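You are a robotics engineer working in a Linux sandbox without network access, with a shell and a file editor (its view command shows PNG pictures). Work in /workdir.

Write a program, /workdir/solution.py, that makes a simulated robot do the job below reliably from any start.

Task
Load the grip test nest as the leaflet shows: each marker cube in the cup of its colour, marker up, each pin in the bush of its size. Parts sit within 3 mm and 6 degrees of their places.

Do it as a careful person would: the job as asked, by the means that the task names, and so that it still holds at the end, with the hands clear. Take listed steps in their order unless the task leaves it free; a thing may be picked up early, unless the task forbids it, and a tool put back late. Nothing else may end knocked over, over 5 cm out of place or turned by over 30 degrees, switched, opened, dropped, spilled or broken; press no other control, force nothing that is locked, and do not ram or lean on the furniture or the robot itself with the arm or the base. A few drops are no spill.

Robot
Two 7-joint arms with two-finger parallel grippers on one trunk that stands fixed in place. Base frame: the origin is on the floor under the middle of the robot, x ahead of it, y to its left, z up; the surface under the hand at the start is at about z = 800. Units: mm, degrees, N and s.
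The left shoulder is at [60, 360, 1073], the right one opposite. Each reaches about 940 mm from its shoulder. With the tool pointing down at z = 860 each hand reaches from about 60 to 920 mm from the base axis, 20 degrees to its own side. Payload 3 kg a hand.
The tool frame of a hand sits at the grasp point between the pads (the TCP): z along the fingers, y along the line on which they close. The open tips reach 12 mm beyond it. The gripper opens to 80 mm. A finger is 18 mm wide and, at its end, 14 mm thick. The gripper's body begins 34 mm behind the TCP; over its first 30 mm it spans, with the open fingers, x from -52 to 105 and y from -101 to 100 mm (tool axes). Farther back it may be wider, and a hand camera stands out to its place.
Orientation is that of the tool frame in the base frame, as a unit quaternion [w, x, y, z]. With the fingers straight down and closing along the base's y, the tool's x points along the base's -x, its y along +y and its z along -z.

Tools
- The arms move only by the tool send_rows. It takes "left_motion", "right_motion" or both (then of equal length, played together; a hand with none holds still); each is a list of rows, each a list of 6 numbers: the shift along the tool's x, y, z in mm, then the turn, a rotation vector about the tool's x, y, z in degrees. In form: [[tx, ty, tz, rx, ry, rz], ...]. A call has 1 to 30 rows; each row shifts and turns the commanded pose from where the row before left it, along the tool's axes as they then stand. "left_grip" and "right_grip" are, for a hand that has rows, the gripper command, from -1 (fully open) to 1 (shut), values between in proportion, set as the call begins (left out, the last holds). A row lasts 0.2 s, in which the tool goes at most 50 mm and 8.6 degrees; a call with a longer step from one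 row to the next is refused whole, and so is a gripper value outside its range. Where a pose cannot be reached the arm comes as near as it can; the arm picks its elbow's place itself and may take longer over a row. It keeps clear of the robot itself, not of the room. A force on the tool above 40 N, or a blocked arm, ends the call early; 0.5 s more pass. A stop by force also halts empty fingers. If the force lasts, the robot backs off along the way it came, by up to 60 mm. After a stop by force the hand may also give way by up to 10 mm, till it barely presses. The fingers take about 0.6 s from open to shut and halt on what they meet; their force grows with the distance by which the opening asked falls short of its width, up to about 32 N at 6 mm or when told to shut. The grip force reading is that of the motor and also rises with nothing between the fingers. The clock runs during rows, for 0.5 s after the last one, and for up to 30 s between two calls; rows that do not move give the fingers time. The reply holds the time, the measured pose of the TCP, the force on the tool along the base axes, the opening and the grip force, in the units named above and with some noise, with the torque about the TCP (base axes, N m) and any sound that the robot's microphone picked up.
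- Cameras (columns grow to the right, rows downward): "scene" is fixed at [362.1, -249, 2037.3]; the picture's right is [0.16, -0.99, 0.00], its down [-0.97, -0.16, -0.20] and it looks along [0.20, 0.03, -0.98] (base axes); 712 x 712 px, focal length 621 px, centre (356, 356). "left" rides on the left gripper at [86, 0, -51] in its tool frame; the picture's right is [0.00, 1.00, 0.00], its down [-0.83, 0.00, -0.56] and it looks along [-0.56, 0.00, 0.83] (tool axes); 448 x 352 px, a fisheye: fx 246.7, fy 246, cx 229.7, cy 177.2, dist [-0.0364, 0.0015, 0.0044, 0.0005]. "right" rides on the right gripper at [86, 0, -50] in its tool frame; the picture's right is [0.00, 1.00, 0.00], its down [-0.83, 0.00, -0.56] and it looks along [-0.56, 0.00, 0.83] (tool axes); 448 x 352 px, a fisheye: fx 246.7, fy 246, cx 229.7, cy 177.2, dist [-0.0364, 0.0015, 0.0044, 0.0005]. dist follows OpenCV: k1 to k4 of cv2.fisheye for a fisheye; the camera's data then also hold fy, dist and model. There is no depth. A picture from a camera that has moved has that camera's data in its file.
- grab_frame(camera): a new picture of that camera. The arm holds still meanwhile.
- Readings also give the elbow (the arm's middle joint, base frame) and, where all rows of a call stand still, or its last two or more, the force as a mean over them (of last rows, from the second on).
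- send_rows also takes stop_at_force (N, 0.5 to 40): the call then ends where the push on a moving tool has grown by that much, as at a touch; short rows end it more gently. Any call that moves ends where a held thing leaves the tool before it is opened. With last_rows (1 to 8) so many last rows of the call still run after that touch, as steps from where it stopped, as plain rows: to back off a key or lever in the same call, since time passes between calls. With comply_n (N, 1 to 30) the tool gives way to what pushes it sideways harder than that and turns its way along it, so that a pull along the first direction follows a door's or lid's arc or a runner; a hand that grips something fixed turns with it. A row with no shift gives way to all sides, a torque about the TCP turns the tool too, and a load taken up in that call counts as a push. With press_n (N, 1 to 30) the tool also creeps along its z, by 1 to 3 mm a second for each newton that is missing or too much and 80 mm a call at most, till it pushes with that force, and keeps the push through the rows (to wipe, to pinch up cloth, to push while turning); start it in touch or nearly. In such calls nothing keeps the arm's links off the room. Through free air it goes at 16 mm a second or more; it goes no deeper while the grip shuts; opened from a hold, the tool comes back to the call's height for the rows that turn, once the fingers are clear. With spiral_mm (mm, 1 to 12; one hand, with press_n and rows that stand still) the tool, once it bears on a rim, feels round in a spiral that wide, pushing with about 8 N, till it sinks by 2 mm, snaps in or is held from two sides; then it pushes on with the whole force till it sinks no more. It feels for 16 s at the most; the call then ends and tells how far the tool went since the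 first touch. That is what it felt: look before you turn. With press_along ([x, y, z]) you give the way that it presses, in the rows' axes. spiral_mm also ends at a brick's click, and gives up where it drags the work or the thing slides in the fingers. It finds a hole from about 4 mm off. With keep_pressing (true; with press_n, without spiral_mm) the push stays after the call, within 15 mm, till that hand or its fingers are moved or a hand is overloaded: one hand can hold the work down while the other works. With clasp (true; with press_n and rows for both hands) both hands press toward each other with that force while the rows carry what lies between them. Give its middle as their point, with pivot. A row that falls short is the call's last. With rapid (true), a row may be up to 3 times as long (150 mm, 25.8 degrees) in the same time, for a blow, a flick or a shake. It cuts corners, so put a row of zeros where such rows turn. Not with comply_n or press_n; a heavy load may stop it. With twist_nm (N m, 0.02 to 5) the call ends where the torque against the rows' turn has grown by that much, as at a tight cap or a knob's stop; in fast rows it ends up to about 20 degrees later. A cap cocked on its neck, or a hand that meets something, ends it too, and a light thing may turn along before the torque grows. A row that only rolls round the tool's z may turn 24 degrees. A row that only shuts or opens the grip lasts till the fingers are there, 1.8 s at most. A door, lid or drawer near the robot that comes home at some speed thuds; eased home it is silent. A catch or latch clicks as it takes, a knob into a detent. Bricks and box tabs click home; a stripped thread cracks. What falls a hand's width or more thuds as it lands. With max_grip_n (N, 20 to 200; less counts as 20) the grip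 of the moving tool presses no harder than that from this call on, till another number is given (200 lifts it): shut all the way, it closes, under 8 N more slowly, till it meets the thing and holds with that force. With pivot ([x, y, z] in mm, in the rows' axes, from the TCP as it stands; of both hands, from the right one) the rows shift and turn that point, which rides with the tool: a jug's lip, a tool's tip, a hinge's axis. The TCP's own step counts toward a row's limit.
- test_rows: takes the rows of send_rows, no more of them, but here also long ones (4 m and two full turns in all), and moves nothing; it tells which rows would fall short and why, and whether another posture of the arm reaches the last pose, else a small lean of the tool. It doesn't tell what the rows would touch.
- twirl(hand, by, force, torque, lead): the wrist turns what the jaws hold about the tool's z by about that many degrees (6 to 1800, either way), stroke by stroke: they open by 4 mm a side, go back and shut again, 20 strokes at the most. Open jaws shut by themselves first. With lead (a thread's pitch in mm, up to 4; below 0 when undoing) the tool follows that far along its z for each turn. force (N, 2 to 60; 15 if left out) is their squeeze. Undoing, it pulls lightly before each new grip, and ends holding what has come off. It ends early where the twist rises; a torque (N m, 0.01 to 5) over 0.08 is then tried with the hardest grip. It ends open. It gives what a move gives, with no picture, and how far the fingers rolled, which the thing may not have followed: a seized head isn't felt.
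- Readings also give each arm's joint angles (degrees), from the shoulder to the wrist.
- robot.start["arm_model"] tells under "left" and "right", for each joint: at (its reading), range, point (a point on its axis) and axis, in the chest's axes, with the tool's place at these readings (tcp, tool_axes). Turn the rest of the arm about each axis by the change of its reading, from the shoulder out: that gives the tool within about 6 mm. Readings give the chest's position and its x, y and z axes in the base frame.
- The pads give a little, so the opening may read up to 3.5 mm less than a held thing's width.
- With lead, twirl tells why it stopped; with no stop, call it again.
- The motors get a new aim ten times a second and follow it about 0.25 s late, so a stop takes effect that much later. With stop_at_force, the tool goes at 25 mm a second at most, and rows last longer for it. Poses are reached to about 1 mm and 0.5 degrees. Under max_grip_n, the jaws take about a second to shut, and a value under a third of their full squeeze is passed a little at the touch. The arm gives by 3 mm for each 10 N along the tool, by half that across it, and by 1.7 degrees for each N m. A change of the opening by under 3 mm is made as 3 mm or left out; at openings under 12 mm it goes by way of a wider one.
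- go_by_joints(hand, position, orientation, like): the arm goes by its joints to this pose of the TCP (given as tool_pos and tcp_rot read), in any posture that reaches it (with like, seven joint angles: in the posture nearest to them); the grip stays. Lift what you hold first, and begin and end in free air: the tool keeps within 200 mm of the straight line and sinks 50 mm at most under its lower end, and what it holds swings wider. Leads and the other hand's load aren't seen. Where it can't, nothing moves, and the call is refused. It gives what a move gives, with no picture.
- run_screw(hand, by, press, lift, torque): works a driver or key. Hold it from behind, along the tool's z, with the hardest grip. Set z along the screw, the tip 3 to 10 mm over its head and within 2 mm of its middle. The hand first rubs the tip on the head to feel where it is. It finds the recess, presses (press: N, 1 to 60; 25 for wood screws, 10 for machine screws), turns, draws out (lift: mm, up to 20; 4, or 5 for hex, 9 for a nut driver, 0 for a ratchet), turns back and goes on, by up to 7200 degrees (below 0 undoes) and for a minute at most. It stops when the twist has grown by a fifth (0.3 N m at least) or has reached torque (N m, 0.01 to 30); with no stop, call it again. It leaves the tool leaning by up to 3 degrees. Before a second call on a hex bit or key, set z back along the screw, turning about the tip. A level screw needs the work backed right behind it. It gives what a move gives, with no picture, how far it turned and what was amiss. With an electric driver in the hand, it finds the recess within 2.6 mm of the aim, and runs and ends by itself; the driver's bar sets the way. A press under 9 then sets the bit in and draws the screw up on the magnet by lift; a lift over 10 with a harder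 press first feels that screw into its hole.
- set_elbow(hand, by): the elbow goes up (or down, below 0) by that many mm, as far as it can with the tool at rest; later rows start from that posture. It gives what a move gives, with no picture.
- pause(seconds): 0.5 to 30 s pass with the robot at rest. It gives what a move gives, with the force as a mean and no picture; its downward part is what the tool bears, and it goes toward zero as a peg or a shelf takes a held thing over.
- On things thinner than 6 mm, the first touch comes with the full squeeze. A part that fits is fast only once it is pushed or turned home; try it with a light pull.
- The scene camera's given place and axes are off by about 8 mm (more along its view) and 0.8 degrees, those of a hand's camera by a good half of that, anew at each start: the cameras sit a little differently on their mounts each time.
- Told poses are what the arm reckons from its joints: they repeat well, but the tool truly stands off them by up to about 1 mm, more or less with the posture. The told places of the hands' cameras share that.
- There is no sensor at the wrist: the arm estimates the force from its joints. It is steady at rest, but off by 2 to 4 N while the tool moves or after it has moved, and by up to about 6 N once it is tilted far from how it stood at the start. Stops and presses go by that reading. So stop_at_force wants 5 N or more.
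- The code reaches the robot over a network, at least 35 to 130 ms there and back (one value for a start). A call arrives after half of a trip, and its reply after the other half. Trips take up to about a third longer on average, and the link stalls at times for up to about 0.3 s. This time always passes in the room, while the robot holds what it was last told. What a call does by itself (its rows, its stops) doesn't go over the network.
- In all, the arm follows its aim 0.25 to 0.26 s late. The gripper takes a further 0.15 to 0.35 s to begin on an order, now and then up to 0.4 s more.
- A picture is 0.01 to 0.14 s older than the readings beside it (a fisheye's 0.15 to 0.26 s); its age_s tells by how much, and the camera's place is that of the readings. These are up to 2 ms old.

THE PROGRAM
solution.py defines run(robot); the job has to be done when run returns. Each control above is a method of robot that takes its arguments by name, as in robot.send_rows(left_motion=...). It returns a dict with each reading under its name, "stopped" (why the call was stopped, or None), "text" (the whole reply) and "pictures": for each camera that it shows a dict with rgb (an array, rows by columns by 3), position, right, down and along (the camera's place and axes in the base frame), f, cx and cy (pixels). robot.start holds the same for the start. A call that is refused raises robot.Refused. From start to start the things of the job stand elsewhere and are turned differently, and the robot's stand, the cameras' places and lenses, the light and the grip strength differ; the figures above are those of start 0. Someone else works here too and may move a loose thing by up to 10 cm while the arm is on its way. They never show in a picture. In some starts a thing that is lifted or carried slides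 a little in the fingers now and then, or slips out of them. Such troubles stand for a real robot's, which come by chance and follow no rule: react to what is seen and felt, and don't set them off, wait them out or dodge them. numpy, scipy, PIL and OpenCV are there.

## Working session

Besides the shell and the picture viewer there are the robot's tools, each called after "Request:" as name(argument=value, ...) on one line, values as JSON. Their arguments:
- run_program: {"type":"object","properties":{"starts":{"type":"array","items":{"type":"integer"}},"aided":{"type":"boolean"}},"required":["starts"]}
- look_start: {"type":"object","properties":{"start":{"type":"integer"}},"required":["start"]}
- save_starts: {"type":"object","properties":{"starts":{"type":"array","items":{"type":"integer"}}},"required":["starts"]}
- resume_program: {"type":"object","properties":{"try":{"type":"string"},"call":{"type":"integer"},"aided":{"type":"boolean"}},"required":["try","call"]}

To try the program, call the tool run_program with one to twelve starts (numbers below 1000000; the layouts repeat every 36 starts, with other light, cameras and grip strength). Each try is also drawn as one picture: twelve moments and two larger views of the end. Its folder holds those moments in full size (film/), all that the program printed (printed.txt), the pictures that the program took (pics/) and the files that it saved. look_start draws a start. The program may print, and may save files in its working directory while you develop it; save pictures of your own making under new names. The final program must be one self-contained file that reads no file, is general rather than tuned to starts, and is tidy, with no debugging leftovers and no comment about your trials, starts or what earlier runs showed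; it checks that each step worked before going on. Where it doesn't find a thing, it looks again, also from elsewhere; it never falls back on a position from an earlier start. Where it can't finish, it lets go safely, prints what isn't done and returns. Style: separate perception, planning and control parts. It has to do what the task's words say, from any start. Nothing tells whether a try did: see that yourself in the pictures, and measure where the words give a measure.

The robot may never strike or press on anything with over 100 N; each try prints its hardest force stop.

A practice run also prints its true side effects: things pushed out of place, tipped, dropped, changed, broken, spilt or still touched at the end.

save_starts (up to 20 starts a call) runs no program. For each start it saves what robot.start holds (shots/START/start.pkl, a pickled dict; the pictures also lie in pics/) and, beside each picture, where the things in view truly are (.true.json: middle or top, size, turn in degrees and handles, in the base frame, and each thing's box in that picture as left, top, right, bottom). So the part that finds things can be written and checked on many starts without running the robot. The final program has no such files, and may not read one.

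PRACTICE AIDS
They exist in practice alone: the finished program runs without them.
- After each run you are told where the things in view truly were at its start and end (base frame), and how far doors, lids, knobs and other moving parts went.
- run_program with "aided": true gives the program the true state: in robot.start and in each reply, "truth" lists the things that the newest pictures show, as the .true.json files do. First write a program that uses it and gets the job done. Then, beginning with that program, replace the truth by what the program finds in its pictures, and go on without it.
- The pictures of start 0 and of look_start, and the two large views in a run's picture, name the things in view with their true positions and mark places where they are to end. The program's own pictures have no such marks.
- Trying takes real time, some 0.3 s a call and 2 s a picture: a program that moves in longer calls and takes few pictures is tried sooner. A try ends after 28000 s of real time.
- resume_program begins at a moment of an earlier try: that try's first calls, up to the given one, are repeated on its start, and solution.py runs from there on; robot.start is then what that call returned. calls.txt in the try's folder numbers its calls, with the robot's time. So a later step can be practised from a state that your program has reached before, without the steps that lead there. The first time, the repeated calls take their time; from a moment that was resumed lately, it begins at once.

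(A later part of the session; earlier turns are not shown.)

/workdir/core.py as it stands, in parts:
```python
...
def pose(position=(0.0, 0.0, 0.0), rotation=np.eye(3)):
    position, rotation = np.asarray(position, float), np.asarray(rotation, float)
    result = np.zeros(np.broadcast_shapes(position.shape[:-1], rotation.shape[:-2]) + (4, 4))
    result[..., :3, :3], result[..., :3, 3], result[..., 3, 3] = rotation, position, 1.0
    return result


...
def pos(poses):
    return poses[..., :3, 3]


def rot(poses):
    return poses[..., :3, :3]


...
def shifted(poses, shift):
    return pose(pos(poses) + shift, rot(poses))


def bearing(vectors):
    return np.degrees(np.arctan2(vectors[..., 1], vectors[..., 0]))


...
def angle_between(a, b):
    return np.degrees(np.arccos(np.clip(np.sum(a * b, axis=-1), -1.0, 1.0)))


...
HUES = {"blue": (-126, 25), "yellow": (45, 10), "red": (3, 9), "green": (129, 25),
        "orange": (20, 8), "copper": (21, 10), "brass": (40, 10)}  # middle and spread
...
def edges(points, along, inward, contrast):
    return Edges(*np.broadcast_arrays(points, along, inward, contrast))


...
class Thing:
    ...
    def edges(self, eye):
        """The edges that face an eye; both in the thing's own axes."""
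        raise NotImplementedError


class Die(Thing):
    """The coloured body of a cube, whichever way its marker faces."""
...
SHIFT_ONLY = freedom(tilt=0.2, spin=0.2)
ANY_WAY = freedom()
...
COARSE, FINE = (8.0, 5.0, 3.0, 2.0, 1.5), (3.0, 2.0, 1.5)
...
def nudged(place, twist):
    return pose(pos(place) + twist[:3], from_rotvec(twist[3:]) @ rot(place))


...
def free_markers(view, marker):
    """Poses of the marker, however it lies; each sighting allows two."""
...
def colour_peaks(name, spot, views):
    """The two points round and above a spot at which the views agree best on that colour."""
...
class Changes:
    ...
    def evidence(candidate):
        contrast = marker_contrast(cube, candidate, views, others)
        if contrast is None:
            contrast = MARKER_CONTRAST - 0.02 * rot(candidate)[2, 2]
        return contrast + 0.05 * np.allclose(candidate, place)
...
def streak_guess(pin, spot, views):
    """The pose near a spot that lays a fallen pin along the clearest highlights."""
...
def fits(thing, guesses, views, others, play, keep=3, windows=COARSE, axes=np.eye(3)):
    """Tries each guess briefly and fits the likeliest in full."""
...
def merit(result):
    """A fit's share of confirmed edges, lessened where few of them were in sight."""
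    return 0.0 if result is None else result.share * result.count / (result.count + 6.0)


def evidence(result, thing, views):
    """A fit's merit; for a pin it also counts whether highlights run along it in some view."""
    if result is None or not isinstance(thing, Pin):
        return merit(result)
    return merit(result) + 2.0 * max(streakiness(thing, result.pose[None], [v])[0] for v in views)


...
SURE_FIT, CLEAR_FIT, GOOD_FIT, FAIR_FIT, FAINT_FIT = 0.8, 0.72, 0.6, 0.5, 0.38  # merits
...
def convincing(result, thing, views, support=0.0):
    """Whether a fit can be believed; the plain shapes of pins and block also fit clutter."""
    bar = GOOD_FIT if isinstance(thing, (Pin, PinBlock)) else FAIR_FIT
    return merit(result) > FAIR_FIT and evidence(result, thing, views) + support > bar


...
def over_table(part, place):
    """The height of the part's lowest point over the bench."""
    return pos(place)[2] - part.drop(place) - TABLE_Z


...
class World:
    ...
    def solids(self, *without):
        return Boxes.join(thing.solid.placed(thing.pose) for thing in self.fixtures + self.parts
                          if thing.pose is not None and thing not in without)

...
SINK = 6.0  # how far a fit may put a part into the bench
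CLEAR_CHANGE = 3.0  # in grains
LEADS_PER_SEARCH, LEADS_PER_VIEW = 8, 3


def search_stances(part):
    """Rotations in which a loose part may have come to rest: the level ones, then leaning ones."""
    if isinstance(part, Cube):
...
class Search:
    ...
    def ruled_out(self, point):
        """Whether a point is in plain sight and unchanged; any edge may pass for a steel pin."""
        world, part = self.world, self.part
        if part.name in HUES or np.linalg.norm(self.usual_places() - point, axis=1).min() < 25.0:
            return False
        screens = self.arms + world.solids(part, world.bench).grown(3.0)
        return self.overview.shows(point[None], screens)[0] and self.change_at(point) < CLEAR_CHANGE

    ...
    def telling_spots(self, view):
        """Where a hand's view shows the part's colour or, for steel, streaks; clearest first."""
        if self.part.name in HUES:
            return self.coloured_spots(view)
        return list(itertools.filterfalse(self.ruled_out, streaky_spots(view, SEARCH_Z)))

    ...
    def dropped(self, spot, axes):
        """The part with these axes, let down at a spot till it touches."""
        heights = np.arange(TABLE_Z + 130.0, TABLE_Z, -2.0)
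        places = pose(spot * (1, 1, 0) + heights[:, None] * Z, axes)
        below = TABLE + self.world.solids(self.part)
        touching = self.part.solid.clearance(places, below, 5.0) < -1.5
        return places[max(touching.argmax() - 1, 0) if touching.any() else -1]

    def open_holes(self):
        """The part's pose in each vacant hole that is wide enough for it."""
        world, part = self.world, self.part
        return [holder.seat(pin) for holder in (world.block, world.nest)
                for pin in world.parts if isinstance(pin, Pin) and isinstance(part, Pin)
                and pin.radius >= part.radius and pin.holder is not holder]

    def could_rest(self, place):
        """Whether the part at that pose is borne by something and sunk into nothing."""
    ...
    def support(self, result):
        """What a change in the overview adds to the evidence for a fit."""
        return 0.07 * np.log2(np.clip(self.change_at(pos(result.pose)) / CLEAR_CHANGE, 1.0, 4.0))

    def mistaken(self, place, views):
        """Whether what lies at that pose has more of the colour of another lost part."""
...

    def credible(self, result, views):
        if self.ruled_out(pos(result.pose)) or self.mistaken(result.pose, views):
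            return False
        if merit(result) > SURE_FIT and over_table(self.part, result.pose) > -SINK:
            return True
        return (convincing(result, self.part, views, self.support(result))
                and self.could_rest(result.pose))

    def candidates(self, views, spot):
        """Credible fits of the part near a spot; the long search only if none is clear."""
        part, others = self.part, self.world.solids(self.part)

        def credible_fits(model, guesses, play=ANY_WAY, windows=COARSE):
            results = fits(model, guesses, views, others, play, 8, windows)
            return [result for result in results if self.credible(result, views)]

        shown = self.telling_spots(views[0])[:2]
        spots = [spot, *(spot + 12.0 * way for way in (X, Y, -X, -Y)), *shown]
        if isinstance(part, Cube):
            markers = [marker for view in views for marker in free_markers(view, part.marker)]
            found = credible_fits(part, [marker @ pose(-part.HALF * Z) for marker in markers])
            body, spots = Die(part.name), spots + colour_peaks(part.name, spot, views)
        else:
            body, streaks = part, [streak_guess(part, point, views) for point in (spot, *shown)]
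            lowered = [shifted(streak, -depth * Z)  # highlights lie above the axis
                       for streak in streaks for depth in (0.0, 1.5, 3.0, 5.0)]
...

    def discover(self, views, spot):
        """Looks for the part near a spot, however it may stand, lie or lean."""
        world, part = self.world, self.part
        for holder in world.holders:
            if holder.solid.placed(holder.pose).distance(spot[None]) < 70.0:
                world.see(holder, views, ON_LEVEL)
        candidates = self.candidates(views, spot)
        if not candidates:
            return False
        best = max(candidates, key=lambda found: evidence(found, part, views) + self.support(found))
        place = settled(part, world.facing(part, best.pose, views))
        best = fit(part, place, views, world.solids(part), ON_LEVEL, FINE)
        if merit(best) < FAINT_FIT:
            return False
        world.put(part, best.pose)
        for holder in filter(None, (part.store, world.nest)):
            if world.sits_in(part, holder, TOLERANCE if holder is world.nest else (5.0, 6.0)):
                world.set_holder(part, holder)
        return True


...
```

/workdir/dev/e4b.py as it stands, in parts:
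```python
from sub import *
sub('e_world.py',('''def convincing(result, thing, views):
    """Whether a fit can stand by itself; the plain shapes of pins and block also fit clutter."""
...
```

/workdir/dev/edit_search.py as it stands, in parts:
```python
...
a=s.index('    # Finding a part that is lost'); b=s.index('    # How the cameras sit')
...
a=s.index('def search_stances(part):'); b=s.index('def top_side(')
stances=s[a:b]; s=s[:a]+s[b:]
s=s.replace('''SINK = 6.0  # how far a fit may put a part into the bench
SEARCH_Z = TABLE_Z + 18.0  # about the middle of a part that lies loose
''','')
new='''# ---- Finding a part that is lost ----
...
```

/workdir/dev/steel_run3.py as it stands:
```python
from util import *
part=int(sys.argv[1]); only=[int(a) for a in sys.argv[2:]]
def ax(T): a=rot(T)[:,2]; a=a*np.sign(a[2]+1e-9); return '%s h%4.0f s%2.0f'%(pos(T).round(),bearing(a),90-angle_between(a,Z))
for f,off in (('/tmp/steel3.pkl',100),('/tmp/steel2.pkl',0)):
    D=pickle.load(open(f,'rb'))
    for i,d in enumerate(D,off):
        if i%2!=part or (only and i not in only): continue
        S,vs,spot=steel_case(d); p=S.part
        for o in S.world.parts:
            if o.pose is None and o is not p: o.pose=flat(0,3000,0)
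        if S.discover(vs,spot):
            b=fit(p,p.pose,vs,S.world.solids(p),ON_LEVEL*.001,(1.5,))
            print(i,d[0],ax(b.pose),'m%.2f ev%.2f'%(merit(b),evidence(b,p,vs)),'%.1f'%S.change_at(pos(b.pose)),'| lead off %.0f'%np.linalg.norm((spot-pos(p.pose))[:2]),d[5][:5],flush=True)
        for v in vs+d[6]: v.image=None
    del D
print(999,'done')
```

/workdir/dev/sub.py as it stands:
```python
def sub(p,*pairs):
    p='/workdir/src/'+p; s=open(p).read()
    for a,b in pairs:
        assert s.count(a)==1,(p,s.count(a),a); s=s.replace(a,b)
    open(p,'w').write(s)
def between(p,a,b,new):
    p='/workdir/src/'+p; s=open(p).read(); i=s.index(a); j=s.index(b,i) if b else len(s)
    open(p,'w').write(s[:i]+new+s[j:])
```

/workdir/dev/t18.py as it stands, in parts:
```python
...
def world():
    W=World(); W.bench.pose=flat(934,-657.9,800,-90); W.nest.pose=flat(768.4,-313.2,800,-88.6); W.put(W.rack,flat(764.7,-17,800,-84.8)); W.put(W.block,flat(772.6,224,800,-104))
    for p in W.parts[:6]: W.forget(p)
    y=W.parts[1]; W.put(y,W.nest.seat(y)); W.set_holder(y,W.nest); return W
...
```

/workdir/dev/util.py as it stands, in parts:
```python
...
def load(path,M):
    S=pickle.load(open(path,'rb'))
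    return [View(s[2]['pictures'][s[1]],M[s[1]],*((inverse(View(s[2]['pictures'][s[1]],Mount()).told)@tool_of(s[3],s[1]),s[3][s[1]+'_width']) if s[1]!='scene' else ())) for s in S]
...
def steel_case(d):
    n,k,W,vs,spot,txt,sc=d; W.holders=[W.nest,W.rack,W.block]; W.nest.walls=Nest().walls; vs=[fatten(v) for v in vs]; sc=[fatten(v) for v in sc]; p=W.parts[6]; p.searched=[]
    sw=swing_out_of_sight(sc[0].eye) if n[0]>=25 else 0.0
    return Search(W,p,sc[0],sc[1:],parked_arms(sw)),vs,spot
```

View /workdir/v/a.png

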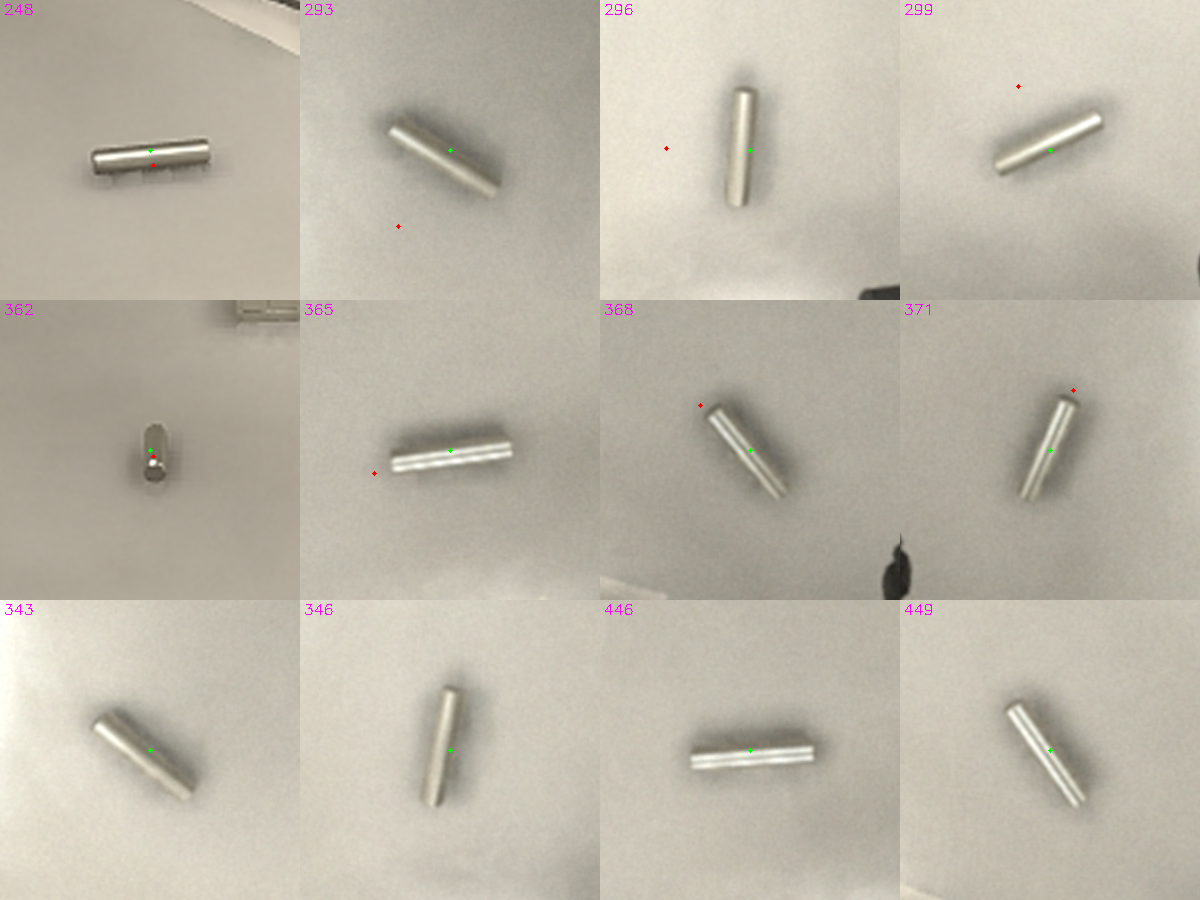

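```bash
cd /workdir/dev; export OMP_NUM_THREADS=1 OPENBLAS_NUM_THREADS=1
cat > e.py <<'E'
from sub import *
sub('e_world.py',
('''        shown = self.telling_spots(views[0])[:2]
''','''        reach = np.inf if part.name in HUES else 80.0
        shown = [point for point in self.telling_spots(views[0])
                 if np.linalg.norm(point - spot) < reach][:2]
'''))
E
python e.py; cd ..; ./build.sh none; cd dev
cat > l10.py <<'E'
from util import *
import core
D=pickle.load(open('/tmp/steel3.pkl','rb'))
def ax(T): a=rot(T)[:,2]; a=a*np.sign(a[2]+1e-9); return '%s head %3.0f slope %2.0f'%(pos(T).round(1),bearing(a),90-angle_between(a,Z))
F=core.fits
def spy(thing,guesses,views,*a,**k):
    R=F(thing,guesses,views,*a,**k); print('  fits',len(guesses))
    for r in sorted(R,key=lambda r:-evidence(r,thing,views))[:3]: print('     ',ax(r.pose),'m%.2f ev%.2f'%(merit(r),evidence(r,thing,views)),S.could_rest(r.pose),S.credible(r,views))
    return R
core.fits=spy
for i in (0,4,18):
    S,vs,spot=steel_case(D[i]); p=S.part; o=S.world.solids(p)
    print('case',i,'shown',S.telling_spots(vs[0])[:3])
    c=S.candidates(vs,spot)
E
timeout 300 python l10.py
```

```text
case 0 shown [array([ 710.9 , -177.07,  818.  ]), array([550.4 , 169.43, 818.  ]), array([511.4 , 169.43, 818.  ])]
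  fits 3
      [503.7  51.1 836. ] head 132 slope 44 m0.50 ev0.60 False False
      [552.4 120.7 835.5] head 160 slope 43 m0.40 ev0.48 False False
      [503.4  49.4 837.4] head 135 slope 47 m0.35 ev0.44 False False
  fits 12
      [503.9  50.6 835.5] head 134 slope 44 m0.52 ev0.62 False False
      [504.2  49.4 834.3] head 134 slope 44 m0.52 ev0.62 False False
      [503.9  51.  835.8] head 134 slope 44 m0.52 ev0.62 False False
  fits 91
      [512.4  62.6 820.9] head  86 slope  6 m0.58 ev0.68 False False
      [509.7  69.5 826.3] head -103 slope  8 m0.48 ev0.50 False False
      [511.1  66.2 823.9] head  98 slope  6 m0.47 ev0.49 True False
  fits 315
      [504.1  58.2 833. ] head 113 slope 39 m0.61 ev0.70 False False
      [509.1  67.  826.2] head 103 slope 28 m0.58 ev0.60 True True
      [514.8  60.3 841.7] head  99 slope 11 m0.54 ev0.53 False False
  fits 32
      [510.2  66.8 824.2] head 104 slope 30 m0.61 ev0.64 False False
      [511.2  63.1 824.5] head 100 slope 19 m0.53 ev0.61 True True
      [510.1  71.4 824.8] head  96 slope 18 m0.59 ev0.58 True True
  fits 64
      [510.8  62.5 822.7] head  97 slope 20 m0.78 ev0.87 True True
      [510.8  62.4 822.6] head  97 slope 20 m0.78 ev0.87 True True
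      [510.8  62.  822.4] head  97 slope 20 m0.77 ev0.86 True True
case 4 shown [array([509.13,  61.27, 818.  ]), array([509.13, 169.27, 818.  ]), array([557.13, 184.27, 818.  ])]
  fits 3
      [517.3  60.6 822. ] head 110 slope 21 m0.51 ev0.64 False False
      [461.4  15.1 814. ] head -87 slope 17 m0.41 ev0.43 False False
      [515.8  63.8 821.8] head 108 slope 29 m0.31 ev0.43 False False
  fits 12
      [515.   58.1 817.3] head 106 slope 17 m0.56 ev0.70 False False
      [515.3  56.9 815.3] head 106 slope 17 m0.48 ev0.62 False False
      [514.4  58.  818.2] head 104 slope 16 m0.48 ev0.60 False False
  fits 91
      [510.9  63.9 822. ] head  99 slope  4 m0.72 ev0.87 False False
      [510.2  62.1 822.7] head 104 slope 10 m0.47 ev0.62 True False
      [515.6  44.3 819. ] head -89 slope  9 m0.57 ev0.56 False False
  fits 315
      [503.5  49.9 836. ] head 137 slope 44 m0.56 ev0.67 False False
      [499.4  50.  837.6] head 144 slope 42 m0.54 ev0.67 False False
      [505.3  49.5 832.9] head 154 slope 53 m0.53 ev0.62 False False
  fits 0
  fits 0
  fits 0
case 18 shown [array([ 600.41, -415.76,  818.  ]), array([ 345.41, -457.76,  818.  ]), array([ 606.41, -381.26,  818.  ])]
  fits 2
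      [ 346.2 -457.2  804.2] head -29 slope  7 m0.69 ev0.90 False False
      [ 346.6 -457.3  803.8] head -29 slope  6 m0.66 ev0.87 True True
  fits 8
      [ 348.6 -458.   801.5] head 153 slope  6 m0.63 ev0.84 False False
      [ 348.8 -458.1  801.3] head 153 slope  7 m0.62 ev0.83 False False
      [ 348.9 -458.1  801.3] head 153 slope  7 m0.59 ev0.80 False False
  fits 78
      [ 351.7 -455.2  797.3] head 152 slope 10 m0.62 ev0.80 False False
      [ 346.4 -455.2  809.1] head 148 slope  1 m0.49 ev0.63 True False
      [ 341.8 -446.2  810.4] head 154 slope  6 m0.56 ev0.55 True True
  fits 270
      [ 349.3 -453.6  804.5] head 155 slope 12 m0.59 ev0.73 False False
      [ 347.1 -455.6  805. ] head -36 slope 11 m0.49 ev0.65 False False
      [ 344.2 -447.4  810.5] head 154 slope  4 m0.58 ev0.60 True True
  fits 64
      [ 347.  -457.4  803.1] head -29 slope  5 m0.67 ev0.87 False False
      [ 348.9 -453.3  802.5] head -28 slope  3 m0.70 ev0.85 True True
      [ 348.8 -453.2  802.6] head -28 slope  3 m0.69 ev0.84 True True
  fits 64
      [ 347.  -457.5  803.4] head -29 slope  5 m0.66 ev0.86 True True
      [ 348.8 -453.2  802.6] head -28 slope  3 m0.71 ev0.86 True True
      [ 350.2 -453.6  800.9] head 153 slope  4 m0.69 ev0.84 False False
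```

```bash
cd /workdir/dev; export OMP_NUM_THREADS=1 OPENBLAS_NUM_THREADS=1
cat > e.py <<'E'
from sub import *
between('e_world.py','    def candidates(self, views, spot):','    def discover(self, views, spot):','''    def weight(self, result, views):
        return evidence(result, self.part, views) + self.support(result)

    def attempts(self, views, spot, results):
        """Sets of guesses near a spot, the quick ones first; the last shake the results so far."""
        part, reach = self.part, np.inf if self.part.name in HUES else 80.0
        shown = [point for point in self.telling_spots(views[0])
                 if np.linalg.norm(point - spot) < reach][:2]
        spots = [spot, *(spot + 12.0 * way for way in (X, Y, -X, -Y)), *shown]
        if isinstance(part, Cube):
            markers = [marker for view in views for marker in free_markers(view, part.marker)]
            yield Attempt(part, [marker @ pose(-part.HALF * Z) for marker in markers])
            body, spots = Die(part.name), spots + colour_peaks(part.name, spot, views)
        else:
            body, streaks = part, [streak_guess(part, point, views) for point in (spot, *shown)]
            holes = [shifted(hole, lift * Z) for hole in self.open_holes() for lift in (0, 15)
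                     if np.linalg.norm(pos(hole) - spot) < 72.0]
            yield Attempt(part, streaks + holes)
            lowered = [shifted(streak, -depth * Z)  # highlights lie above the axis
                       for streak in streaks for depth in (0.0, 1.5, 3.0, 5.0)]
            yield Attempt(part, lowered, SHIFT_ONLY, COARSE[1:])
        for stances in search_stances(part):
            yield Attempt(body, [self.dropped(point, axes) for axes in stances for point in spots])
        rng = np.random.default_rng(len(part.searched))
        for scale in (4.0, 3.0, 2.0):  # a fit may have caught on the edges of something else
            leaders = [result for result in results if self.promising(result, views)]
            leaders.sort(key=lambda result: -self.weight(result, views))
            shaken = [nudged(result.pose, rng.normal(0.0, scale, 6) * (1, 1, 1, 2.5, 2.5, 2.5))
                      for result in leaders[:4] for _ in range(16)]
            yield Attempt(body, shaken, ANY_WAY, COARSE[1:])

    def candidates(self, views, spot):
        """Credible fits of the part near a spot; the search goes on till one is clear."""
        others, results, found = self.world.solids(self.part), [], []
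        for model, guesses, play, windows in self.attempts(views, spot, results):
            latest = fits(model, guesses, views, others, play, 8, windows)
            results += latest
            found += [result for result in latest if self.credible(result, views)]
            if any(merit(result) > CLEAR_FIT for result in found):
                break
        return found

''')
sub('e_world.py',
('''    def credible(self, result, views):
        if self.ruled_out(pos(result.pose)) or self.mistaken(result.pose, views):
            return False
        if merit(result) > SURE_FIT and over_table(self.part, result.pose) > -SINK:
            return True
        return (convincing(result, self.part, views, self.support(result))
                and self.could_rest(result.pose))
''','''    def promising(self, result, views):
        return (convincing(result, self.part, views, self.support(result))
                and not self.ruled_out(pos(result.pose)) and not self.mistaken(result.pose, views))

    def credible(self, result, views):
        sure = merit(result) > SURE_FIT and over_table(self.part, result.pose) > -SINK
        return self.promising(result, views) and (sure or self.could_rest(result.pose))
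'''),
('''        best = max(candidates, key=lambda found: evidence(found, part, views) + self.support(found))
''','''        best = max(candidates, key=lambda found: self.weight(found, views))
'''),
('''LEADS_PER_SEARCH, LEADS_PER_VIEW = 8, 3
''','''LEADS_PER_SEARCH, LEADS_PER_VIEW = 8, 3

# A set of guesses to be fitted: the model, its poses, their freedom and the windows for edges.
Attempt = namedtuple("Attempt", "model guesses play windows", defaults=(ANY_WAY, COARSE))
'''))
E
python e.py; cd ..; ./build.sh none; awk 'length>100' core.py; cd dev
(timeout 1200 python steel_run3.py 0 > /tmp/o0 2>&1 & timeout 1200 python steel_run3.py 1 > /tmp/o1 2>&1; wait); sort -k1,1n /tmp/o0 /tmp/o1
```

```text
Still running in the background as job /tmp/bash_jobs.1000/2214ed705daf (pid 11751).
```

```bash
cat /tmp/bash_jobs.1000/2214ed705daf/rc; sort -k1,1n /tmp/o0 /tmp/o1 | cut -c1-170
```

```text
0 (8, 30) [ 719. -529.  830.] h-179 s90 m0.85 ev0.84 3.8 | lead off 20 True 
1 (9, 101) [840. 244. 836.] h-156 s86 m0.70 ev0.70 4.5 | lead off 26 True 
2 (9, 106) [670. 164. 837.] h 115 s90 m0.71 ev0.70 6.3 | lead off 32 False
3 (9, 106) [670. 164. 836.] h -91 s90 m0.72 ev0.72 6.2 | lead off 2 True 
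4 (11, 2) [593.  38. 817.] h  42 s20 m0.72 ev0.91 38.4 | lead off 57 False
6 (11, 2) [818. 260. 823.] h -82 s 0 m0.53 ev0.52 4.7 | lead off 28 True 
9 (11, 9) [ 620. -161.  838.] h-115 s90 m0.79 ev0.78 21.4 | lead off 9 True 
10 (13, 13) [501. -68. 806.] h 108 s 0 m0.76 ev1.03 31.4 | lead off 5 True 
12 (13, 2) [660. 196. 807.] h  47 s 0 m0.80 ev0.95 33.1 | lead off 13 True 
13 (13, 2) [718. 195. 807.] h-147 s 0 m0.65 ev0.82 29.4 | lead off 17 True 
14 (13, 2) [701. 330. 807.] h -90 s 0 m0.56 ev0.69 19.5 | lead off 24 True 
16 (13, 2) [701. 326. 811.] h -90 s 8 m0.53 ev0.70 19.7 | lead off 2 True 
17 (13, 2) [703. 329. 806.] h -84 s 0 m0.55 ev0.69 19.6 | lead off 0 True 
18 (13, 2) [703. 330. 806.] h -84 s 0 m0.65 ev0.78 19.6 | lead off 25 True 
20 (13, 21) [711.  50. 820.] h 117 s18 m0.70 ev0.85 17.6 | lead off 10 True 
21 (13, 21) [561. -65. 830.] h-140 s90 m0.91 ev0.86 15.9 | lead off 1 True 
22 (16, 0) [737.  97. 806.] h 111 s 0 m0.64 ev0.90 24.5 | lead off 9 True 
23 (16, 0) [337. -36. 830.] h -12 s90 m0.90 ev0.86 20.9 | lead off 4 True 
24 (16, 10) [794. -49. 806.] h  37 s 0 m0.54 ev0.71 16.6 | lead off 8 True 
25 (17, 7) [633.  12. 829.] h 164 s 0 m0.79 ev0.96 28.4 | lead off 4 True 
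26 (22, 17) [780.  78. 835.] h -38 s90 m0.68 ev0.66 3.2 | lead off 2 True 
27 (23, 12) [ 646. -307.  814.] h-114 s 0 m0.69 ev0.99 20.9 | lead off 6 True 
33 (23, 25) [839. -69. 851.] h  93 s 7 m0.66 ev0.76 1.0 | lead off 102 True 
38 (26, 3) [ 605. -517.  807.] h  44 s 0 m0.80 ev0.97 16.4 | lead off 15 True 
57 (28, 18) [ 631. -444.  834.] h-115 s59 m0.55 ev0.56 7.0 | lead off 8 True 
59 (28, 18) [ 658. -437.  816.] h   4 s 0 m0.71 ev0.97 7.0 | lead off 2 True 
60 (28, 18) [ 659. -436.  814.] h   3 s 0 m0.70 ev0.93 6.8 | lead off 2 True 
61 (28, 19) [525.  78. 806.] h  61 s 0 m0.64 ev0.72 9.0 | lead off 45 False
62 (28, 19) [529.  76. 806.] h-119 s 0 m0.53 ev0.66 10.1 | lead off 35 True 
63 (28, 11) [653. -47. 838.] h  39 s90 m0.81 ev0.77 14.4 | lead off 4 True 
67 (28, 6) [871. 142. 806.] h -99 s 0 m0.61 ev0.76 13.2 | lead off 19 True 
100 (29, 15) [511.  62. 822.] h  97 s20 m0.71 ev0.80 14.7 | lead off 9 True 
101 (29, 15) [511.  65. 816.] h  96 s 0 m0.80 ev0.92 13.9 | lead off 11 True 
103 (29, 15) [508.  63. 828.] h 107 s18 m0.71 ev0.83 14.2 | lead off 54 False
104 (29, 15) [510.  65. 817.] h  97 s 0 m0.75 ev0.88 14.4 | lead off 16 True 
108 (29, 6) [679. 102. 824.] h -51 s10 m0.59 ev0.79 21.0 | lead off 5 True 
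109 (29, 20) [ 622. -113.  828.] h-103 s 0 m0.81 ev1.04 10.0 | lead off 4 True 
114 (31, 135) [ 346. -457.  806.] h 152 s 0 m0.67 ev0.86 36.0 | lead off 37 False
118 (31, 135) [ 346. -458.  810.] h -28 s 6 m0.53 ev0.73 32.9 | lead off 15 True 
119 (31, 135) [ 379. -214.  807.] h-122 s 0 m0.66 ev0.78 28.9 | lead off 38 False
120 (31, 135) [ 382. -215.  807.] h-122 s 0 m0.59 ev0.77 31.0 | lead off 1 True 
121 (31, 136) [408. -23. 806.] h  54 s 0 m0.69 ev1.01 24.5 | lead off 6 True cat: /tmp/bash_jobs.1000/2214ed705daf/rc: No such file or directory
```

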